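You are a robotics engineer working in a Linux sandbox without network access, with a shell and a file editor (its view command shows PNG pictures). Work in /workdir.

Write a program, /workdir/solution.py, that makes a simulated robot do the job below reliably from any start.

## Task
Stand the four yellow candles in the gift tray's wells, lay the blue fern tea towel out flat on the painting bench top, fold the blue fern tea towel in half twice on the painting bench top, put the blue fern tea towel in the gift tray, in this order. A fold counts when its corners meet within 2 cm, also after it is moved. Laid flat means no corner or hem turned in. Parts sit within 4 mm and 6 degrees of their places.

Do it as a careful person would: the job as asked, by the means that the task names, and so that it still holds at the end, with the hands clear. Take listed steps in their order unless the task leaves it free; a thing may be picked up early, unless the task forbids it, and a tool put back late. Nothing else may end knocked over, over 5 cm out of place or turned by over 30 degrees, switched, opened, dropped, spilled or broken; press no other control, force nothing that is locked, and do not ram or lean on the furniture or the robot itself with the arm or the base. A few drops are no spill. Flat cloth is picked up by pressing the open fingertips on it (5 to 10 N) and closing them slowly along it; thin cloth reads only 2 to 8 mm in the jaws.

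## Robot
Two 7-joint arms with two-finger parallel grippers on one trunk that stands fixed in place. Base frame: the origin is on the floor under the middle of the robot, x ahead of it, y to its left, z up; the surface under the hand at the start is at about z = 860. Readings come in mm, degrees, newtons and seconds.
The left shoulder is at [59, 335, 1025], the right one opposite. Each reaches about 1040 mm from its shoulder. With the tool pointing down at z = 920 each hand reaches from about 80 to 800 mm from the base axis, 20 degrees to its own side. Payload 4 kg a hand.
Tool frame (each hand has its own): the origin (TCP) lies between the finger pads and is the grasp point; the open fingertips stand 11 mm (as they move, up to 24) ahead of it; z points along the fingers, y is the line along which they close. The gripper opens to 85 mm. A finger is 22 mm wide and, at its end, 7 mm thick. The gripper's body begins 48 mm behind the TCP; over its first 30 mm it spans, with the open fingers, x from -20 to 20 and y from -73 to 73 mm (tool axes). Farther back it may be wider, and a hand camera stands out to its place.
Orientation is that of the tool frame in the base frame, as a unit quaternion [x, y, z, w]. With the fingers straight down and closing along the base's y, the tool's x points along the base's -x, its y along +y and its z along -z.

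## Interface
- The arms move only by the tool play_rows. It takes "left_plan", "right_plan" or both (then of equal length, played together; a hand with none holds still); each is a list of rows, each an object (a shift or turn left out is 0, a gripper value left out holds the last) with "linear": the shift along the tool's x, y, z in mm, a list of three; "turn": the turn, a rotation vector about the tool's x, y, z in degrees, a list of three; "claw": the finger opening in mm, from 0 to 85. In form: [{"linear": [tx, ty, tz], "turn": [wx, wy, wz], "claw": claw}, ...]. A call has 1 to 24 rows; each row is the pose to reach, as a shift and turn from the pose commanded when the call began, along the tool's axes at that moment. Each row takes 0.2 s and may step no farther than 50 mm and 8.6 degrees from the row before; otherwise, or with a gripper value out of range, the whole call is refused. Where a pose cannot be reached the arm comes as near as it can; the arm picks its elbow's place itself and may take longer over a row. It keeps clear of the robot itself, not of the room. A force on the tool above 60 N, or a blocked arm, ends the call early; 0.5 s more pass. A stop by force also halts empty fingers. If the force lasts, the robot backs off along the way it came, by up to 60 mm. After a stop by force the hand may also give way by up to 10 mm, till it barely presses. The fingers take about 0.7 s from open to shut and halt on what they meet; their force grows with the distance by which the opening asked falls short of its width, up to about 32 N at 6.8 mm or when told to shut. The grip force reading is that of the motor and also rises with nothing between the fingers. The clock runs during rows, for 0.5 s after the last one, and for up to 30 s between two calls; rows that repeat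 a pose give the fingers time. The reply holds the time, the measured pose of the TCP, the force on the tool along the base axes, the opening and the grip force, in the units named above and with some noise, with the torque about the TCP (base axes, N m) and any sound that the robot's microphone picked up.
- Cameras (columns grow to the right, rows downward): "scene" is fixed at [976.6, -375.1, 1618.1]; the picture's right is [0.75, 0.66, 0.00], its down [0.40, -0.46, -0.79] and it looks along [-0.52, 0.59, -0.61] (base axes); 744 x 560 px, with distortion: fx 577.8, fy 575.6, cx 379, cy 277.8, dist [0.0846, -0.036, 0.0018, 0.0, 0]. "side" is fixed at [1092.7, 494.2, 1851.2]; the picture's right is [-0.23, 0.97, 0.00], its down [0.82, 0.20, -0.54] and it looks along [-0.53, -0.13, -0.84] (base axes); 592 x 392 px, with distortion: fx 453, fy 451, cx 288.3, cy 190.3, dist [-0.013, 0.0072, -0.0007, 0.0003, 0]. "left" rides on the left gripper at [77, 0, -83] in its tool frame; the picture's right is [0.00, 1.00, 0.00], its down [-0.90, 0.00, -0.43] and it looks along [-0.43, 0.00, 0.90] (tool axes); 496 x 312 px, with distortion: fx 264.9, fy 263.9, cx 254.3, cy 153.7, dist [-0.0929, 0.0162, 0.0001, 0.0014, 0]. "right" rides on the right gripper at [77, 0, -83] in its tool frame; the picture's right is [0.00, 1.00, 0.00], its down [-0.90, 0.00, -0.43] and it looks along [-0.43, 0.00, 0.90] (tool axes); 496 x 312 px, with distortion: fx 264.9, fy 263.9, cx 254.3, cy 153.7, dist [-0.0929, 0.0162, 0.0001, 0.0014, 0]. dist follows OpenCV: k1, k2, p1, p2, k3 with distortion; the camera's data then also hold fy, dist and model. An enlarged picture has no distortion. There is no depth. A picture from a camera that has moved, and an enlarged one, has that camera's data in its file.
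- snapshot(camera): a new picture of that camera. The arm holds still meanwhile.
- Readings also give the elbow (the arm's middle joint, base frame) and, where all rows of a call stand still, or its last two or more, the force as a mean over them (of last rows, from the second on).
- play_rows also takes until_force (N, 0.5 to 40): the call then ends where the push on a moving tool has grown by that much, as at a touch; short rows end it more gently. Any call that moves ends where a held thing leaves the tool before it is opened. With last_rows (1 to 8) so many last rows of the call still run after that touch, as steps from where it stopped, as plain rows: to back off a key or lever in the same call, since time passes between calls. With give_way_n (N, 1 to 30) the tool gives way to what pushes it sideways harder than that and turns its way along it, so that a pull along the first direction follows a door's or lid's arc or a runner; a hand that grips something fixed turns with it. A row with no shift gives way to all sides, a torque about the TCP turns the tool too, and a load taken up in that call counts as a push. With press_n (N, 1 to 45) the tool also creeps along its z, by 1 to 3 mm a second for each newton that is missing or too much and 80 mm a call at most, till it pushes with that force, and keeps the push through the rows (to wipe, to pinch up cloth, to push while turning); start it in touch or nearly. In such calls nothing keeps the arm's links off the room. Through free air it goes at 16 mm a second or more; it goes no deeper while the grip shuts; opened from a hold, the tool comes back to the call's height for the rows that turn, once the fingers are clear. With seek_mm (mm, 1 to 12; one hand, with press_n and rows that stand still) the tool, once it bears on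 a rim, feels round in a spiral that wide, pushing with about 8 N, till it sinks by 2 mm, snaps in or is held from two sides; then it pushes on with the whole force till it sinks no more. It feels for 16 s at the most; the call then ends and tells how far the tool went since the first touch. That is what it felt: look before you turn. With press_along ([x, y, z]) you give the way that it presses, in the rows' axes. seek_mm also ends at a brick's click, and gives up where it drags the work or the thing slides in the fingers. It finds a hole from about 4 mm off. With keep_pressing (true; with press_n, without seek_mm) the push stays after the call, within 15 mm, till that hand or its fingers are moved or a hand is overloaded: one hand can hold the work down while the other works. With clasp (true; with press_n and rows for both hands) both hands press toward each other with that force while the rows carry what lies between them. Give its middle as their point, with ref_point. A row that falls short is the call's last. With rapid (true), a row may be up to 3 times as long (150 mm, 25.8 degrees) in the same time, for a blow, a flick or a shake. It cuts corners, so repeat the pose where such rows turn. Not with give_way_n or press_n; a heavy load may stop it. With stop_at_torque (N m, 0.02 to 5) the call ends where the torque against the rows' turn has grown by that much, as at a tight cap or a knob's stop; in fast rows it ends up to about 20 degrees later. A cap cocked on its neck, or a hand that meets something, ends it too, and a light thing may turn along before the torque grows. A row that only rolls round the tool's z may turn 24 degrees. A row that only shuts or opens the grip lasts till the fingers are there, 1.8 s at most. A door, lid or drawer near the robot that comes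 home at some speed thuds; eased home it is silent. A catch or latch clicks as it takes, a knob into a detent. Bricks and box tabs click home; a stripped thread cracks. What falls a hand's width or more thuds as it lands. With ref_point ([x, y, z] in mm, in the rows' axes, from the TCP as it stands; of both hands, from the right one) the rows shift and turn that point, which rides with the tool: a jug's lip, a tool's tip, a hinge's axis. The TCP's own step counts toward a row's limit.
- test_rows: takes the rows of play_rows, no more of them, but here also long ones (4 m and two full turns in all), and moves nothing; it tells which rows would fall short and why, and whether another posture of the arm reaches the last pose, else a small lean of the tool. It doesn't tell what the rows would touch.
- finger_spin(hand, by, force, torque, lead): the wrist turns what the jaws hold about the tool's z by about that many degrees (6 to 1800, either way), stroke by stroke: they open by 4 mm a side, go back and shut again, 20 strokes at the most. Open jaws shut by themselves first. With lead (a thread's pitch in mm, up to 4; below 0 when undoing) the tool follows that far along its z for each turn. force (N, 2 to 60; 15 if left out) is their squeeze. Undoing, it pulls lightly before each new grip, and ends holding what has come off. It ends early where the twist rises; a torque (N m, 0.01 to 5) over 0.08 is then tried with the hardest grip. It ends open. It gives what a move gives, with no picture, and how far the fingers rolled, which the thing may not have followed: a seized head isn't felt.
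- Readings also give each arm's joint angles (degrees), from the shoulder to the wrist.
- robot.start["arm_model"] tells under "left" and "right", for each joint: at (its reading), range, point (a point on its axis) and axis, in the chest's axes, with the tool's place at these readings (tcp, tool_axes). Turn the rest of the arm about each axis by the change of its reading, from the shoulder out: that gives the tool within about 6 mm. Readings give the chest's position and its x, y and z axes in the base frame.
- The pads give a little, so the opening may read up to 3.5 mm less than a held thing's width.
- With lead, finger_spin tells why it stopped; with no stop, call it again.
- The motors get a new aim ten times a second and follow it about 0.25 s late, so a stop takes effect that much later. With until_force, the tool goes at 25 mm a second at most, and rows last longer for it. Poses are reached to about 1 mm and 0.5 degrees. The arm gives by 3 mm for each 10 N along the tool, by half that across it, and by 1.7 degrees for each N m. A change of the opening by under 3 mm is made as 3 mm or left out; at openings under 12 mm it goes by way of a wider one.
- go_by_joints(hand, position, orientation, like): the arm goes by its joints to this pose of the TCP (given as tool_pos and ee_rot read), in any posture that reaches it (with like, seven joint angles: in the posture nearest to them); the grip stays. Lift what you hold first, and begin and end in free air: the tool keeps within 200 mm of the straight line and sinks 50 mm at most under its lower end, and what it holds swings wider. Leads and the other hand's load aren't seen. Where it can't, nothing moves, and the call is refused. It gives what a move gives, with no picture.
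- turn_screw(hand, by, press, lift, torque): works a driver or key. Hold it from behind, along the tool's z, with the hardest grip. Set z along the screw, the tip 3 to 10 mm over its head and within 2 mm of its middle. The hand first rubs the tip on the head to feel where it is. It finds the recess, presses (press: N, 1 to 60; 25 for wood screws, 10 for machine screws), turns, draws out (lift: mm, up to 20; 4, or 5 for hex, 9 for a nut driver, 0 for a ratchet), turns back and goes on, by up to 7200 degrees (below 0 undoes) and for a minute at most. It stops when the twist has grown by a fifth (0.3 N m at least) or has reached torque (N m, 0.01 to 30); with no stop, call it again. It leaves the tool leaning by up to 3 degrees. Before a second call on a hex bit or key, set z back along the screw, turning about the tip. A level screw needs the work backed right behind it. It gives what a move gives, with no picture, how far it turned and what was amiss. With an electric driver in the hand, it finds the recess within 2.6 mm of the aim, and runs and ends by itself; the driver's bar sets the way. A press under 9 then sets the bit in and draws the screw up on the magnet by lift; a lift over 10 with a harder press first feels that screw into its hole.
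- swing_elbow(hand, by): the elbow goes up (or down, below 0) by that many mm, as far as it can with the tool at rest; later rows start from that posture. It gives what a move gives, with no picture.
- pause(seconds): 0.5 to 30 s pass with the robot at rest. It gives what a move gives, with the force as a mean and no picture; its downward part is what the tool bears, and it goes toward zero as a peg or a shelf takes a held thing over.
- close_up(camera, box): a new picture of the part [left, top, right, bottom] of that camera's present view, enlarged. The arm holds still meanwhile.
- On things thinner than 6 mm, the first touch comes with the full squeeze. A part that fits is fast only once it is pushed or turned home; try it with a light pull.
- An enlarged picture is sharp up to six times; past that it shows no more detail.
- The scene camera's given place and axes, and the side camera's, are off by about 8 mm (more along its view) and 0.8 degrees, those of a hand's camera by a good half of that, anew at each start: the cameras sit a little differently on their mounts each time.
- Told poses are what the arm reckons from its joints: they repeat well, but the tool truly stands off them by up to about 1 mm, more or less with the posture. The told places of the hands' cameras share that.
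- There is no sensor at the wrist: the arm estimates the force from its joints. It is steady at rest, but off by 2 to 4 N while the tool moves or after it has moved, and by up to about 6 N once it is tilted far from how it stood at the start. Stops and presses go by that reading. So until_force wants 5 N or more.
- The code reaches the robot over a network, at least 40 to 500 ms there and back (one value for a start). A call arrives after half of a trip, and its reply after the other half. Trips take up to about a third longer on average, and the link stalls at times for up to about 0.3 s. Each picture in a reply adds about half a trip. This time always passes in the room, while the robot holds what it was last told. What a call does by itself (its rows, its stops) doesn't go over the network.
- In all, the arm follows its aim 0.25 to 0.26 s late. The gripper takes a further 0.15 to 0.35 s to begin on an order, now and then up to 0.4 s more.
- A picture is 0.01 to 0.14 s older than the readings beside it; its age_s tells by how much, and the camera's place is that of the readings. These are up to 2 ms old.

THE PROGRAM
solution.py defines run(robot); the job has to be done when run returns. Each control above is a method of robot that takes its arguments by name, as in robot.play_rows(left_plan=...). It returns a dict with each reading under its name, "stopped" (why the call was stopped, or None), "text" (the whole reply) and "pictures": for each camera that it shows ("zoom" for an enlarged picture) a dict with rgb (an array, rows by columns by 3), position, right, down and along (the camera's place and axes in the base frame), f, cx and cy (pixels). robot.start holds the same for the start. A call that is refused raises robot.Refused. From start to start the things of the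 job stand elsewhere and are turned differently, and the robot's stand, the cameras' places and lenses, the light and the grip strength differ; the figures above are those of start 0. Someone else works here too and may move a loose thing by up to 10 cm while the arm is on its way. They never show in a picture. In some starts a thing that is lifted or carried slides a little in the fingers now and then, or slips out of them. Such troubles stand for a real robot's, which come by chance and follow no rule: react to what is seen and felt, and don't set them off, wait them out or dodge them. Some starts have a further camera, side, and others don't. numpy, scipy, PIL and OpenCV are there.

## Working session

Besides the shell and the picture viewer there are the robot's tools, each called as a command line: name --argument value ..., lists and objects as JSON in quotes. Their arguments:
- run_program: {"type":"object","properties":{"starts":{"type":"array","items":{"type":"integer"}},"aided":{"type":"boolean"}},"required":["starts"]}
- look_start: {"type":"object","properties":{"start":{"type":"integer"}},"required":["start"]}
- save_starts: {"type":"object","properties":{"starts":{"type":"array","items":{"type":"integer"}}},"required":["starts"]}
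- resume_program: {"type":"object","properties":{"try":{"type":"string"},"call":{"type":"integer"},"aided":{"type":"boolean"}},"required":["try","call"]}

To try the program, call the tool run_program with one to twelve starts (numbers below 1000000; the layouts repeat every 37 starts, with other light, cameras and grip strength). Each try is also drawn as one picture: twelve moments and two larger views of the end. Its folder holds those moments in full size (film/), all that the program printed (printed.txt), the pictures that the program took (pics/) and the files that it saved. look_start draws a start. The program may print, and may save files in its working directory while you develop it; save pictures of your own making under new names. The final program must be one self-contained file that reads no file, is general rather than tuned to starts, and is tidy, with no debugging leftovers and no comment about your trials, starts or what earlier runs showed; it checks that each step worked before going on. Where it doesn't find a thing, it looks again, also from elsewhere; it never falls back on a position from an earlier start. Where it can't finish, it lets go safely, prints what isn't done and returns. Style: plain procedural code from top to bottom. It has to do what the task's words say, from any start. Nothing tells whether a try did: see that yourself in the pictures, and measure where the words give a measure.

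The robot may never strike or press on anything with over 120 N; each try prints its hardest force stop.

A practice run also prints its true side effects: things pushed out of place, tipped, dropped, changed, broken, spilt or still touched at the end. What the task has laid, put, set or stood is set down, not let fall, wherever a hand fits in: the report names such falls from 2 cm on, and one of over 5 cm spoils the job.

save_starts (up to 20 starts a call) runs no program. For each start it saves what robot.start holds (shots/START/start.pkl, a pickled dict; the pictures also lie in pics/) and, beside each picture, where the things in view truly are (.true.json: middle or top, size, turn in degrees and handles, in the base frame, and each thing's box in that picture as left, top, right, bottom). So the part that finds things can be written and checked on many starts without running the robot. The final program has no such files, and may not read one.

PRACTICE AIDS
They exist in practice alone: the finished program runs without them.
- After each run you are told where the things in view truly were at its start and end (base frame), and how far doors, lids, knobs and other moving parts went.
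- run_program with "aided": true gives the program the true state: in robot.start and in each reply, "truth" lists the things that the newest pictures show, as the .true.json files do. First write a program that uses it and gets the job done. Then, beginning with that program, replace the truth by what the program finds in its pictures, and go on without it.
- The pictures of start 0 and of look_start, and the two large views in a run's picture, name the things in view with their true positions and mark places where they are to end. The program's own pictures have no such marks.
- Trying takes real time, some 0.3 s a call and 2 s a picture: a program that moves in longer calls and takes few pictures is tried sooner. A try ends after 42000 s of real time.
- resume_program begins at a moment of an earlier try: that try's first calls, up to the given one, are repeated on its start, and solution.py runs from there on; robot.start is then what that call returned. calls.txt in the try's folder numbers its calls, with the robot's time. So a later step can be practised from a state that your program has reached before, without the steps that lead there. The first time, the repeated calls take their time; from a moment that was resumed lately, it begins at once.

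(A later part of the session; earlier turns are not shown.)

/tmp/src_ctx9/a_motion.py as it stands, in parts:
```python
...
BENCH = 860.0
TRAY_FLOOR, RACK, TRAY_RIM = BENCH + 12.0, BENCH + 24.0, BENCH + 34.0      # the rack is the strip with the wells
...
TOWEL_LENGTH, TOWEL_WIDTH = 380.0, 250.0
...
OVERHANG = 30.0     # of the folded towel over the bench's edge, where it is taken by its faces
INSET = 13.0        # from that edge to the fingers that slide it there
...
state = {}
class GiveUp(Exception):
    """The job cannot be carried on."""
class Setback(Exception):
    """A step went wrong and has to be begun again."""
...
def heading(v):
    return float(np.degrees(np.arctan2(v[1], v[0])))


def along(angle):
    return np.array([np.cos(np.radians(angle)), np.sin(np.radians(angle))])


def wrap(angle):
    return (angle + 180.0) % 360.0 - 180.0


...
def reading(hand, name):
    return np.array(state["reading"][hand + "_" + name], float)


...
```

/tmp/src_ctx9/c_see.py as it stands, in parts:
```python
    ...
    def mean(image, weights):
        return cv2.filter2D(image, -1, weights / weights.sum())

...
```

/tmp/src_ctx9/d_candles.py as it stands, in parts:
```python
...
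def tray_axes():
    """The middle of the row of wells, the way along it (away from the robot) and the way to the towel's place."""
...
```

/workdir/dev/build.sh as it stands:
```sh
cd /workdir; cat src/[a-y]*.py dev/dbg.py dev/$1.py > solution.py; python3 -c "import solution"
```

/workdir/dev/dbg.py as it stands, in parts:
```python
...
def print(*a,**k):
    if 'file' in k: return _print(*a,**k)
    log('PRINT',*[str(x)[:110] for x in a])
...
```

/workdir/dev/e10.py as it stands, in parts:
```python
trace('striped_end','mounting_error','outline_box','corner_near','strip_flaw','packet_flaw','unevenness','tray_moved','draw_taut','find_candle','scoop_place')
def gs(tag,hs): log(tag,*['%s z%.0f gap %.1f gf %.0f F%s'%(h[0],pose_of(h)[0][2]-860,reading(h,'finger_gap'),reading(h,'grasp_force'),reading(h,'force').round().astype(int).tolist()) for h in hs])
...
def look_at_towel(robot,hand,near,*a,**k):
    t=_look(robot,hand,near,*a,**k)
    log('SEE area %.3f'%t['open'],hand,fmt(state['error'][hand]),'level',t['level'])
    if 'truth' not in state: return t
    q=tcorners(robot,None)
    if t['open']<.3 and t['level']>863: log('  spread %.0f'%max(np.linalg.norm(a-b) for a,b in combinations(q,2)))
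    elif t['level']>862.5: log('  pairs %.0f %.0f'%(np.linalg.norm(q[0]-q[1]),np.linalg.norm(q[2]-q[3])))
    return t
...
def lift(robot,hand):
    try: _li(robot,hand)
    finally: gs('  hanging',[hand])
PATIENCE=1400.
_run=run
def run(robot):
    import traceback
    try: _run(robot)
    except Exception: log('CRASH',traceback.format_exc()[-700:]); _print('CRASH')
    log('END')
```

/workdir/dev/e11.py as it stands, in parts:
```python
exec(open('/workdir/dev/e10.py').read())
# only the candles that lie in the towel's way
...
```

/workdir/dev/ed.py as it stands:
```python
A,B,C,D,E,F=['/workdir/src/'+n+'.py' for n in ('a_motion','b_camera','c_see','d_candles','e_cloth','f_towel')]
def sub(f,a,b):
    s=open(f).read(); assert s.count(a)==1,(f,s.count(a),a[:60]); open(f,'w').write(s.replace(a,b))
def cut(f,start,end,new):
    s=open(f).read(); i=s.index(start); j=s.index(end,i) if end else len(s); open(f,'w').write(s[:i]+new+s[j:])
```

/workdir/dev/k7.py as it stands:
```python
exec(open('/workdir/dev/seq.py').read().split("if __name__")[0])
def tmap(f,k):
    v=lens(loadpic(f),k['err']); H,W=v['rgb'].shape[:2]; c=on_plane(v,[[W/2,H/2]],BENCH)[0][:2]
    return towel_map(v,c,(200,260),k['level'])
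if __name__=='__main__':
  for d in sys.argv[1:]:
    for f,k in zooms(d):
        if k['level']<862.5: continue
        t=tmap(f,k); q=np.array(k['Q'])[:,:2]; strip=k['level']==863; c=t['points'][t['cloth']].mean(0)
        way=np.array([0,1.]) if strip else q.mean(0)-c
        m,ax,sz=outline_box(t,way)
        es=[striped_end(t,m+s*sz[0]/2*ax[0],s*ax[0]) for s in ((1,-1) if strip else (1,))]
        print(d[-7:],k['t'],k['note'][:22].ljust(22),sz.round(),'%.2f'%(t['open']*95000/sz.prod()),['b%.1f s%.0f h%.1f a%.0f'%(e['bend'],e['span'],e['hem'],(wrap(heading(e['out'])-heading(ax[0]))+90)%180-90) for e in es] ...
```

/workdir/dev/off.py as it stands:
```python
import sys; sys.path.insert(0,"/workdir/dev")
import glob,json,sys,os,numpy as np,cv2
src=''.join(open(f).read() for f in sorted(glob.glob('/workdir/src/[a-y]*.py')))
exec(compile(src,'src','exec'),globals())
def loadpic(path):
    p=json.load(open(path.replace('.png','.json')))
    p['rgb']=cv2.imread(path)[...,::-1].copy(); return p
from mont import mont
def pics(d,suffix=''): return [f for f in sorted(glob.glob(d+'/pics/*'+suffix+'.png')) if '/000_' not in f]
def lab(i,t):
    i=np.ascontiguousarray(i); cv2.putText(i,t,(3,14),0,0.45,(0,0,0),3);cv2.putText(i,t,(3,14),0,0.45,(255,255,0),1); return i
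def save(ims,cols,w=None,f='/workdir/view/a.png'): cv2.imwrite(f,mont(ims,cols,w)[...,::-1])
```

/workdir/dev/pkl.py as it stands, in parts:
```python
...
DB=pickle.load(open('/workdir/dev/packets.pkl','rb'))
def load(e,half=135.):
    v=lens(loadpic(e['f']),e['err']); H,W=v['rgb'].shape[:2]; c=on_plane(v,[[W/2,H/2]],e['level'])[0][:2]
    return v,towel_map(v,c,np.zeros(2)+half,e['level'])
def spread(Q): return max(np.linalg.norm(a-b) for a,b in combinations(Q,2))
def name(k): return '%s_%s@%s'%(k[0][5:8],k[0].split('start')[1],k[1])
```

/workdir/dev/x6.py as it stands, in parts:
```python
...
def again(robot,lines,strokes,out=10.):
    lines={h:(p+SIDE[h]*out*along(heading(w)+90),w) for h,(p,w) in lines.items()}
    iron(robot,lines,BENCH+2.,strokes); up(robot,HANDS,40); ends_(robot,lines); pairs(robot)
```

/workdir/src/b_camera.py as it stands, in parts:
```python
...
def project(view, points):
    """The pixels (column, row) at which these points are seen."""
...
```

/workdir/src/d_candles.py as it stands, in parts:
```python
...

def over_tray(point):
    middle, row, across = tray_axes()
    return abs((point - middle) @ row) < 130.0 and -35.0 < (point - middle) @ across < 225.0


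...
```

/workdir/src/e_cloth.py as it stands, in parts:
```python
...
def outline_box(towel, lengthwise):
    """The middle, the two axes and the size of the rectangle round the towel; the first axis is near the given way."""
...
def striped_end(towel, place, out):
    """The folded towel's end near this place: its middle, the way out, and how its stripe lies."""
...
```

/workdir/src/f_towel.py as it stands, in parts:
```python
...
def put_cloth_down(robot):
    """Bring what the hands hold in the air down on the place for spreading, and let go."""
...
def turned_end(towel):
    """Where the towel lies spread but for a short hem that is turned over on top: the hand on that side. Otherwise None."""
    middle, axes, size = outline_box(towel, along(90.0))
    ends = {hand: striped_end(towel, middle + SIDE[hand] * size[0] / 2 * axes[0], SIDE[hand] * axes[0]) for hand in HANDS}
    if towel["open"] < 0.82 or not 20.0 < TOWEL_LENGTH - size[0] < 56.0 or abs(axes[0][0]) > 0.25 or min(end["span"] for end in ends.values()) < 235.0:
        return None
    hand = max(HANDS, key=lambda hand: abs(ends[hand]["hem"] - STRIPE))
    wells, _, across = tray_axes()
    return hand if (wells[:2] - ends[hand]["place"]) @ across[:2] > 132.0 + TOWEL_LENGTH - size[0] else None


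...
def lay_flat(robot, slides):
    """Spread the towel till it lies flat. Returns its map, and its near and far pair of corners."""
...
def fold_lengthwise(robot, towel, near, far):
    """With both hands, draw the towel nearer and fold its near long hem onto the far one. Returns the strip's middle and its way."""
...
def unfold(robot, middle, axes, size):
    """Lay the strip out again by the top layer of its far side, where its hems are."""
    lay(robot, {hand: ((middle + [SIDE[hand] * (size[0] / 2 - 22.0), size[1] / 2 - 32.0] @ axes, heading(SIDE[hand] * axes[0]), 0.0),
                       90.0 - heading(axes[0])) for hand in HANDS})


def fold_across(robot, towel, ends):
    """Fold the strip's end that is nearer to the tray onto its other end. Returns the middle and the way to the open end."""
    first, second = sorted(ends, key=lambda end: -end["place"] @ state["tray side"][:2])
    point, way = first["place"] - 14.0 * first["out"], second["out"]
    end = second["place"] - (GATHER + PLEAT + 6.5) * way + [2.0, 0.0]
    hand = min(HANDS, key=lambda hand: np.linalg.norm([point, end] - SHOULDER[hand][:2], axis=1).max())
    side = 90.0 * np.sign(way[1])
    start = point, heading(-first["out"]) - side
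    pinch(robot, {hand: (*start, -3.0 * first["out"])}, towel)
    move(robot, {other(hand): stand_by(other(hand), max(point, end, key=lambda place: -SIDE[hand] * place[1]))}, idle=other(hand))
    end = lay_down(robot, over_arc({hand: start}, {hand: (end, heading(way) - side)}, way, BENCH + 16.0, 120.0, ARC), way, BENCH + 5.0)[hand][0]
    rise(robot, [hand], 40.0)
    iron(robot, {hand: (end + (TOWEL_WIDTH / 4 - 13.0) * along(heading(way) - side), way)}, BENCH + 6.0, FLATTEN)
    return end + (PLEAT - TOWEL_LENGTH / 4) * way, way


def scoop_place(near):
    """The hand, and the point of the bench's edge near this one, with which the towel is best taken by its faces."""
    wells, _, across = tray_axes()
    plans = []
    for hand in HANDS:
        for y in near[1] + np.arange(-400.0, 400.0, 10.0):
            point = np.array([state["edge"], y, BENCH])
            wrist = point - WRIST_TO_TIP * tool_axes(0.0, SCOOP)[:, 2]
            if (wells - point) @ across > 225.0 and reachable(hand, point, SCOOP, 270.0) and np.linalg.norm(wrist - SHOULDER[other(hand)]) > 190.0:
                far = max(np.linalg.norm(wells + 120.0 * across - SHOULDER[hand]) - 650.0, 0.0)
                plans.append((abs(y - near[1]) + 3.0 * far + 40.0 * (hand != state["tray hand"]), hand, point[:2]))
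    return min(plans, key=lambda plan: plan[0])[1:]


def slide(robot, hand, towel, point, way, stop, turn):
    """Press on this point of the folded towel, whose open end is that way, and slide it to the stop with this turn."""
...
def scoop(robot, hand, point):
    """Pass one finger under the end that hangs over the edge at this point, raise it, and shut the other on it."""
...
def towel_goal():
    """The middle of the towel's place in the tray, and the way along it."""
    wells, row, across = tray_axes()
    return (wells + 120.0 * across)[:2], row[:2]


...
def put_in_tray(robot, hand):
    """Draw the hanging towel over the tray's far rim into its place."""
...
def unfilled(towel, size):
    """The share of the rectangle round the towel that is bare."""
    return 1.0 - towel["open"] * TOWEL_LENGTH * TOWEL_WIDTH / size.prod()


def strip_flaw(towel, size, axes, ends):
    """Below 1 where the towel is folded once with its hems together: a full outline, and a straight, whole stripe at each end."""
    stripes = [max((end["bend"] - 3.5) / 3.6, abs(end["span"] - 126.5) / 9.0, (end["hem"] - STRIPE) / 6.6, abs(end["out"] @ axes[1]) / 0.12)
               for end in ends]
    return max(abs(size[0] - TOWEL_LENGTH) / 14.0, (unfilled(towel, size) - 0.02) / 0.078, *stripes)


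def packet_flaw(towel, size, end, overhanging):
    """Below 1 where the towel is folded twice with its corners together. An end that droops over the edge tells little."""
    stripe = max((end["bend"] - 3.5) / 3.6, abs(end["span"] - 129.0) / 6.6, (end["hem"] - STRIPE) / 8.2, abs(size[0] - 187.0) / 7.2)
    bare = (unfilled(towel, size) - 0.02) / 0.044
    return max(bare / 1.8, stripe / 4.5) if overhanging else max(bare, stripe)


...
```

```bash
cd /workdir; cat > /tmp/e.py <<'E'
exec(open('/workdir/dev/ed.py').read())
cut(F,"def packet_flaw(","def run(robot):",'''def corner_gap(towel, size, end):
    """An estimate, in mm, of the widest gap between the corners of the twice folded towel.

    Layers that do not lie true make it longer or wider, bend or double the stripe, or put the top fern off the middle."""
    axes = np.array([end["out"], along(heading(end["out"]) + 90.0 * np.sign(state["tray side"][1]))])
    white, cloth = ((towel["points"][towel[kind]] - end["place"]) @ axes.T for kind in ("white", "cloth"))
    fern, hems = white[(white[:, 0] < -42.0) & (np.abs(white[:, 1]) < 56.0), 1], cloth[cloth[:, 0] > -30.0, 1]
    if not len(fern) or not len(hems):
        return np.inf
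    excess = np.maximum([size[0] - 188.0, 183.0 - size[0], size[1] - 130.0, end["bend"] - 3.5, end["span"] - 129.0, 124.0 - end["span"],
                         unfilled(towel, size) - 0.06], 0.0) * [1.6, 2.0, 1.6, 3.6, 1.3, 2.0, 400.0]
    return np.linalg.norm([9.3, 0.9 * (np.percentile(hems, 99.5) - fern.mean() - 64.0), 1.5 * (end["hem"] - 22.0), *excess])


def fold_strip(robot, near, way, allowed):
    """Fold the once folded towel again. Returns its middle and the way to its open end, or None where it has to be spread anew."""
    for _ in range(4):
        towel = look_at_towel(robot, state["towel hand"], near, 400.0, BENCH + 3.0)
        near, axes, size = outline_box(towel, way)
        ends = [striped_end(towel, near + side * size[0] / 2 * axes[0], side * axes[0]) for side in (1.0, -1.0)]
        if strip_flaw(towel, size, axes, ends) > allowed:
            break
        first, second = sorted(ends, key=lambda end: from_wells(end["place"]))
        try:
            if from_wells(first["place"]) > 148.0:
                return fold_across(robot, towel, first, second)
            point = second["place"] - 45.0 * second["out"]
            slide(robot, state["towel hand"], towel, point, second["out"], point + (175.0 - from_wells(first["place"])) * second["out"], 0.0)
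        except Setback as setback:
            print("Beginning the second fold again:", setback)
            put_cloth_down(robot)
    if abs(size[0] - TOWEL_LENGTH) < 25.0 and abs(axes[0][0]) < 0.3:
        unfold(robot, near, axes, size)
    return None


def pack_towel(robot):
    """Spread the towel, fold it twice and put it in the tray. What it looks like after each step decides the next one."""
    stage, folds, nudges = "crumpled", 0, 0
    while state["reading"]["t"] < PATIENCE:
        try:
            if stage in ("crumpled", "spoilt"):
                flat, stage = lay_flat(robot, 2 * (stage == "spoilt")), "crumpled"
                packet, folds = fold_strip(robot, *fold_lengthwise(robot, *flat), 1.0 + 0.07 * min(folds, 5)), folds + 1
                if packet is None:
                    stage = "spoilt"
                    continue
                (near, way), stage, nudges = packet, "folded", 0
            if stage == "in the tray":
                towel = look_at_towel(robot, state["tray hand"], near, 330.0, TRAY_FLOOR + 6.0)
            else:
                towel = look_at_towel(robot, state["towel hand"], near, 300.0, BENCH + 5.0)
            near, (way, _), size = outline_box(towel, way)
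            point = near + (TOWEL_LENGTH / 2 - size[0] / 2 - OVERHANG - INSET) * way
            goal, row = towel_goal()
            gap = corner_gap(towel, size, striped_end(towel, near + size[0] / 2 * way, way))
            if gap > {"folded": 16.0, "at the edge": 70.0, "in the tray": 17.0}[stage] + 0.3 * min(folds, 10) or nudges > 7:
                stage = "spoilt"
            elif stage == "in the tray":
                turn = wrap(heading(-row) - heading(way))
                if np.linalg.norm(near - goal) < 12.0 + 4.0 * nudges and abs(turn) < 6.0 + 2.0 * nudges:
                    return
                nudges += 1
                slide(robot, state["tray hand"], towel, near, way, goal, turn)
                near, way = goal, -row
            elif stage == "folded" or abs(point[0] - INSET - state["edge"]) > 4.0 + 2.0 * nudges or abs(way[1]) > 0.08 + 0.04 * nudges:
                hand, stop = scoop_place(point)
                nudges += 1
                slide(robot, hand, towel, point, way, stop + [INSET, 0.0], wrap(180.0 - heading(way)))
                near, way, stage = stop + [60.0, 0.0], along(180.0), "at the edge"
            else:
                hand, nudges = scoop_place(point)[0], nudges + 1
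                scoop(robot, hand, np.array([state["edge"], point[1]]))
                stage = "spoilt"        # until it has been laid down
                lift(robot, hand)
                put_in_tray(robot, hand)
                near, way, stage, nudges = towel_goal()[0], -towel_goal()[1], "in the tray", 0
        except Setback as setback:
            print("Taking up the towel again:", setback)
            put_cloth_down(robot)
    raise GiveUp("its folds would not hold")


''')
sub(F,'''def fold_across(robot, towel, ends):
    """Fold the strip's end that is nearer to the tray onto its other end. Returns the middle and the way to the open end."""
    first, second = sorted(ends, key=lambda end: -end["place"] @ state["tray side"][:2])
''','''def fold_across(robot, towel, first, second):
    """Fold the strip's first end onto its second. Returns the middle and the way to the open end."""
''')
sub(F,'''(*start, -3.0 * first["out"])}, towel)
''','''(*start, -2.4 * first["out"])}, towel)
    if reading(hand, "finger_gap") < 4.15:
        raise Setback("the pleat does not hold both layers")
''')
sub(F,'''    wells, _, across = tray_axes()
    return hand if (wells[:2] - ends[hand]["place"]) @ across[:2] > 132.0''','''    return hand if from_wells(ends[hand]["place"]) > 132.0''')
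sub(F,'''            wells, _, across = tray_axes()
            if (wells[:2] - towel["middle"]) @ across[:2] < 170.0:''','''            if from_wells(towel["middle"]) < 170.0:''')
sub(F,'''if (wells - point) @ across > 225.0 and''','''if from_wells(point) > 225.0 and''')
sub(D,'''def over_tray(point):''','''def from_wells(point):
    """How far the point lies from the row of wells, away from the tray."""
    middle, _, across = tray_axes()
    return (middle[:2] - point[:2]) @ across[:2]


def over_tray(point):''')
sub('/workdir/dev/e10.py',"'packet_flaw'","'corner_gap'")
E
python3 /tmp/e.py; cat dev/pkl.py; cat > dev/k20.py <<'E'
exec(open('/workdir/dev/pkl.py').read())
state['tray side']=np.array([0,1.,0])
for kind in sys.argv[1:]:
    R=[]
    for k,e in DB.items():
        if e['kind']!=kind: continue
        v,t=load(e); way=along(180.) if kind!='packet' else along(-90.)
        near,(way,_),size=outline_box(t,way); end=striped_end(t,near+size[0]/2*way,way)
        R.append((corner_gap(t,size,end),spread(e['Q']),name(k)))
    print(kind,' '.join('%.0f:%.0f%s'%(g,s,'!' if s>20 else '') for g,s,n in sorted(R)))
E
python3 dev/k20.py packet tray edge
```

```text
exec(open('/workdir/dev/off.py').read())
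import pickle
DB=pickle.load(open('/workdir/dev/packets.pkl','rb'))
def load(e,half=135.):
    v=lens(loadpic(e['f']),e['err']); H,W=v['rgb'].shape[:2]; c=on_plane(v,[[W/2,H/2]],e['level'])[0][:2]
    return v,towel_map(v,c,np.zeros(2)+half,e['level'])
def spread(Q): return max(np.linalg.norm(a-b) for a,b in combinations(Q,2))
def name(k): return '%s_%s@%s'%(k[0][5:8],k[0].split('start')[1],k[1])
packet 10:12 11:11 11:13 11:10 11:14 12:12 12:12 12:12 12:7 13:7 13:13 13:13 13:13 14:10 14:63! 14:13 15:15 15:16 15:14 15:19 15:12 15:15 16:12 18:13 18:21! 18:18 19:20! 19:20! 20:18 20:20! 21:22! 21:33! 22:25! 23:15 24:30! 24:24! 24:29! 25:16 28:29! 29:40! 29:23! 30:28! 36:39! 37:52! 39:30! 40:158! 45:34! 59:25! 65:83! 101:160! 107:180! 163:226!
tray 10:10 11:7 11:6 11:11 12:13 12:11 12:12 12:11 13:26! 13:14 13:11 13:16 13:13 13:12 14:19 14:13 14:12 14:13 15:18 16:19 17:22! 18:21! 18:21! 18:13 19:29! 21:22! 21:14 26:21! 33:28! 36:52!
edge 9:21! 10:18 10:18 10:35! 10:63! 11:19 11:22! 11:15 11:10 11:24! 11:20! 11:29! 11:21! 12:23! 12:13 12:62! 12:20 13:18 13:13 13:15 13:13 13:9 13:11 14:16 14:10 14:21! 15:30! 15:32! 15:28! 16:32! 16:24! 17:23! 18:17 18:31! 18:22! 18:33! 18:31! 18:22! 19:27! 19:13 19:21! 21:29! 22:25! 23:17 27:16 32:50! 32:17 33:62! 33:30! 33:29! 34:51! 36:50! 58:148!
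```

```bash
cd /workdir; cat > /tmp/v.py <<'E'
exec(open('/workdir/dev/pkl.py').read())
state['tray side']=np.array([0,1.,0]); ims=[]
keys=list(DB)
for i,(k,e) in enumerate(DB.items()):
    if e['kind'] not in('packet','tray'): continue
    v,t=load(e); way=along(180.) if e['kind']!='packet' else along(-90.)
    near,(way,_),size=outline_box(t,way); end=striped_end(t,near+size[0]/2*way,way)
    g=corner_gap(t,size,end); s=spread(e['Q'])
    if g<19.6 and s>20.5:
        print(name(k),e['kind'],round(g),round(s),e['Q'].astype(int).tolist(),[(DB[q]['kind'],round(spread(DB[q]['Q']))) for q in keys[max(i-4,0):i] if q[0]==k[0]])
        im=v['rgb'].copy()
        for p in project(v,e['Q']): cv2.circle(im,tuple(p.astype(int).tolist()),3,(255,0,0),-1)
        ims.append(lab(im,'%s %.0f:%.0f'%(name(k),g,s)))
save(ims,4,400)
E
python3 /tmp/v.py
```

```text
037_13@256 packet 14 63 [[613, -311, 861], [552, -311, 864], [589, -313, 862], [615, -306, 862]] [('strip', 373)]
037_21@421 tray 17 22 [[401, 483, 874], [408, 481, 889], [412, 486, 873], [407, 499, 877]] [('strip', 370), ('packet', 20), ('edge', 22)]
042_55@631 tray 13 26 [[344, 343, 876], [352, 337, 890], [345, 355, 873], [345, 346, 874]] [('strip', 375), ('packet', 12), ('edge', 30)]
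042_56@483 tray 18 21 [[509, 293, 873], [511, 291, 874], [490, 289, 873], [497, 286, 876]] [('strip', 378), ('packet', 20), ('edge', 21), ('edge', 20)]
043_63@657 tray 18 21 [[347, 728, 873], [352, 734, 877], [368, 729, 873], [365, 728, 876]] [('strip', 370), ('packet', 20), ('edge', 17)]
043_75@535 tray 19 29 [[405, -20, 873], [402, -3, 873], [427, -17, 879], [403, -23, 875]] [('strip', 375), ('strip', 372), ('packet', 23), ('edge', 31)]
050_100@1297 packet 18 21 [[503, -141, 867], [486, -132, 864], [505, -142, 863], [489, -149, 861]] [('strip', 373), ('packet', 33), ('strip', 373), ('strip', 375)]
```

View /workdir/view/a.png

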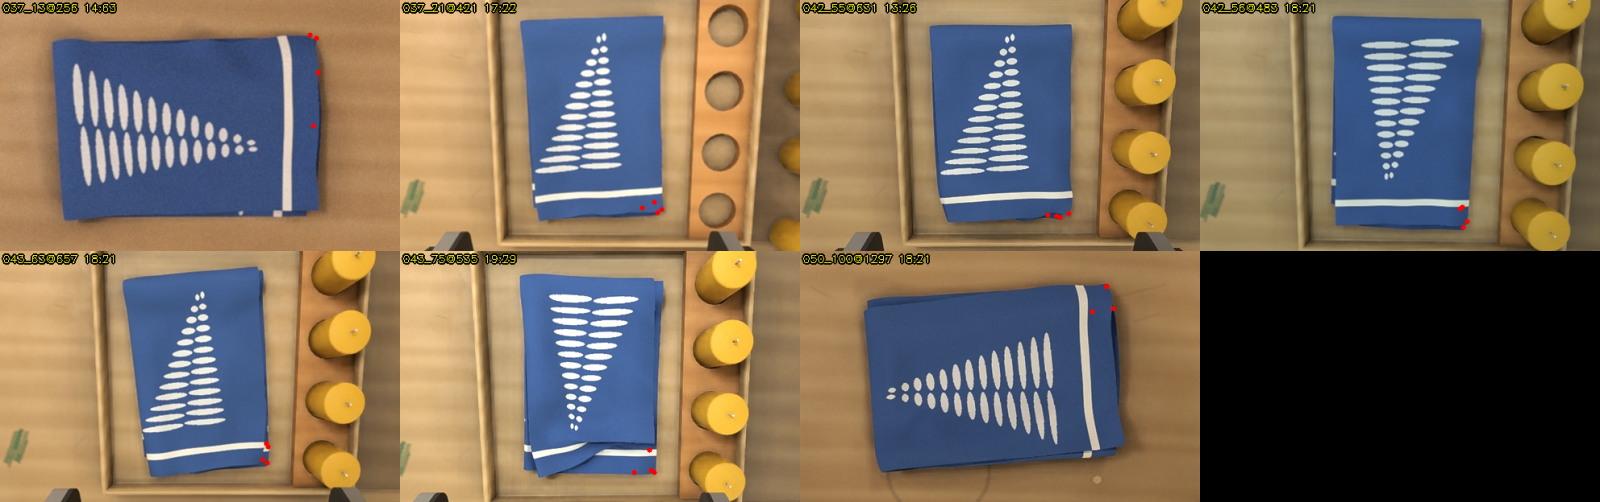

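```bash
cd /workdir; sed -i 's/"at the edge": 70.0/"at the edge": 45.0/' src/f_towel.py; sed -i 's/^PATIENCE=1400\./PATIENCE=1800./' dev/e10.py; sed -i "s/_flaw/_flaw/" dev/sum.py; cat dev/sum.py; cat dev/smoke.py | head -60; sh dev/build.sh e10; python3 -m pyflakes solution.py 2>/dev/null | head; timeout 560 python3 dev/smoke.py runs/037_start{11,24,31,34} 2>&1 | tail -20 | cut -c1-200
```

```text
# sum.py run... : one compact line per start
import sys,re
for d in sys.argv[1:]:
    out=[]; t0=None
    for l in open(d+'/log.txt'):
        m=re.match(r'\[(\d+)\.\d/(\d+)\] +(.*)',l)
        if not m: continue
        t,w,s=m.groups()
        if s.startswith('room'): out.append('|t%s|'%t)
        elif s.startswith('SEE'): out.append(s.split()[2][1:4] if s.split()[2][0]=='0' else '1.0')
        elif s.startswith('DO'): out.append({'drag':'D','lay':'L','smooth':'s','fold_lengthwise':'F1@'+t,'fold_across':'F2@'+t,'slide':'sl','scoop':'sc','lift':'','put_in_tray':'T','fetch':'FETCH','unfold':'U','turn_back':'OUT','stand_up':'u','put_in_well':'w'}.get(s.split()[1],s.split()[1]))
        elif s.startswith('lifted'): out.append('^')
        elif s.startswith('pairs'): out.append('(%s)'%','.join(s.split()[1:]))
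        elif s.startswith('spread'): out.append('<%s>'%s.split()[1])
        elif '_flaw' in s: out.append('f'+s.split()[-1])
        elif s.startswith('PRINT'): out.append('!'+s.split(':')[-1].strip()[:26]+'!')
        elif s.startswith('PH intray') or s.startswith('PH ironed'): out.append(s.split()[1]+s.split()[-1])
        elif s.startswith('CRASH'): out.append('CRASH')
        elif s.startswith('END'): out.append('END%s/%s'%(t,w))
    print(d.split('start')[1]+':',' '.join(o for o in out if o))
# replays recorded towel maps through pack_towel with a perfect arm, to catch slips in the code
exec(open('/workdir/dev/k7.py').read().split("if __name__=='__main__':\n  for d")[0])
import pickle
class Done(Exception): pass
class Mock:
    class Refused(Exception): pass
    def __init__(s,start,pic): s.start=start; s.r={k:v for k,v in start.items() if k!='pictures'}; s.r['stopped']=None; s.pic=pic; s.rows=0; s.minz=1e9
    def play_rows(s,**k):
        s.r=dict(s.r); s.r['t']+=1
        for h in HANDS:
            P=k.get(h+'_plan')
            if not P: continue
            assert 1<=len(P)<=24; json.dumps(P); s.rows+=len(P)
            p0=np.array(s.r[h+'_tool_pos']); R0=Rotation.from_quat(s.r[h+'_ee_rot']); lp,lr=np.zeros(3),Rotation.identity()
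            for row in P:
                p=np.array(row.get('linear',[0,0,0.])); r=Rotation.from_rotvec(np.radians(row.get('turn',[0,0,0.]))); d=(lr.inv()*r).as_rotvec()
                if np.linalg.norm(p-lp)>50 or np.degrees(np.linalg.norm(d))>(24 if np.abs(d[:2]).max()<1e-3 else 8.6): print('  REFUSED'); raise s.Refused('step')
                lp,lr=p,r
                if 'claw' in row: s.r[h+'_finger_gap']=max(row['claw'],2.5)
            s.r[h+'_tool_pos']=(p0+R0.apply(lp)).tolist(); s.r[h+'_ee_rot']=(R0*lr).as_quat().tolist()
        return s.r
    def snapshot(s,camera): return dict(s.r,pictures={camera:s.pic})
    def go_by_joints(s,**k): json.dumps(k); return s.r
    def pause(s,**k): return s.r
for d in sys.argv[1:]:
    n=d.split('start')[-1]; st=pickle.load(open('/workdir/shots/%d/start.pkl'%(int(n)%37),'rb'))
    L=open(d+'/log.txt').read(); pl=np.array(ast.literal_eval(re.search(r'room (\[.*\])',L).group(1)))
    T=json.load(open(glob.glob('/workdir/shots/%d/**/*scene.true.json'%(int(n)%37),recursive=True)[0])); T=T if isinstance(T,list) else T.get('things',T)
    X,Y,_=[t for t in T if 'bench top' in t['name'] and 'top' in t][0]['top']
    rb=Mock(st,st['pictures']['left']); state.clear(); keep(st); learn_lenses(rb); unwind_wrists(rb)
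    apart=np.clip(Y+27,355,627)
    state.update({'edge':pl[0]-160,'place':pl,'tried':[],'tray side':np.array([0,1.,0]),'room':{1.:min(apart-200,330),-1.:-280.},'towel hand':'right','tray hand':'left' if Y>0 else 'right',
      'finger row':{h:190 for h in HANDS},'wells':np.array([[X-295+k*58.5,Y+27,RACK] for k in (-1.5,-.5,.5,1.5)]),'towel':np.array([[X-300,Y-600,870.]])})
    Z=zooms(d)
    def look_at_towel(robot,hand,near,distance=470.,level=BENCH+2):
        if not Z: raise Done
        come_to(robot,hand,viewpoint(hand,at(near,level),distance),near,150.)
        f,k=Z.pop(0); t=tmap(f,k); t['middle']=t['points'][t['cloth']].mean(0); return t
    check_unmoved=lambda *a:None; tray_moved=lambda *a:False
    look_at_tray=lambda *a,**k:(None,np.zeros(4,bool))
    try: pack_towel(rb); print(n,'end',rb.rows)
    except Done: print(n,'ran out',rb.rows)
    except GiveUp as e: print(n,e)
Beginning the second fold again: the pleat does not hold both layers
11 ran out 723
Beginning the second fold again: the pleat does not hold both layers
24 ran out 1516
Beginning the second fold again: the pleat does not hold both layers
31 ran out 2636
34 ran out 2695
```

```bash
cd /workdir; sed -i "s/max(row\['claw'\],2.5)/max(row['claw'],5.)/" dev/smoke.py; sed -i "s/        elif '_flaw' in s: out.append('f'+s.split()\[-1\])/        elif '_flaw' in s: out.append('f'+s.split()[-1])\n        elif 'corner_gap' in s: out.append('g'+s.split()[-1].split('.')[0])/" dev/sum.py; timeout 560 python3 dev/smoke.py runs/037_start{11,24,31,34} runs/043_start{59,61,64} 2>&1 | tail -20 | cut -c1-200; sh dev/build.sh e10
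```

```text
11 end 851
24 end 1658
31 ran out 2710
34 ran out 2695
59 ran out 1169
61 end 2628
64 ran out 3360
```

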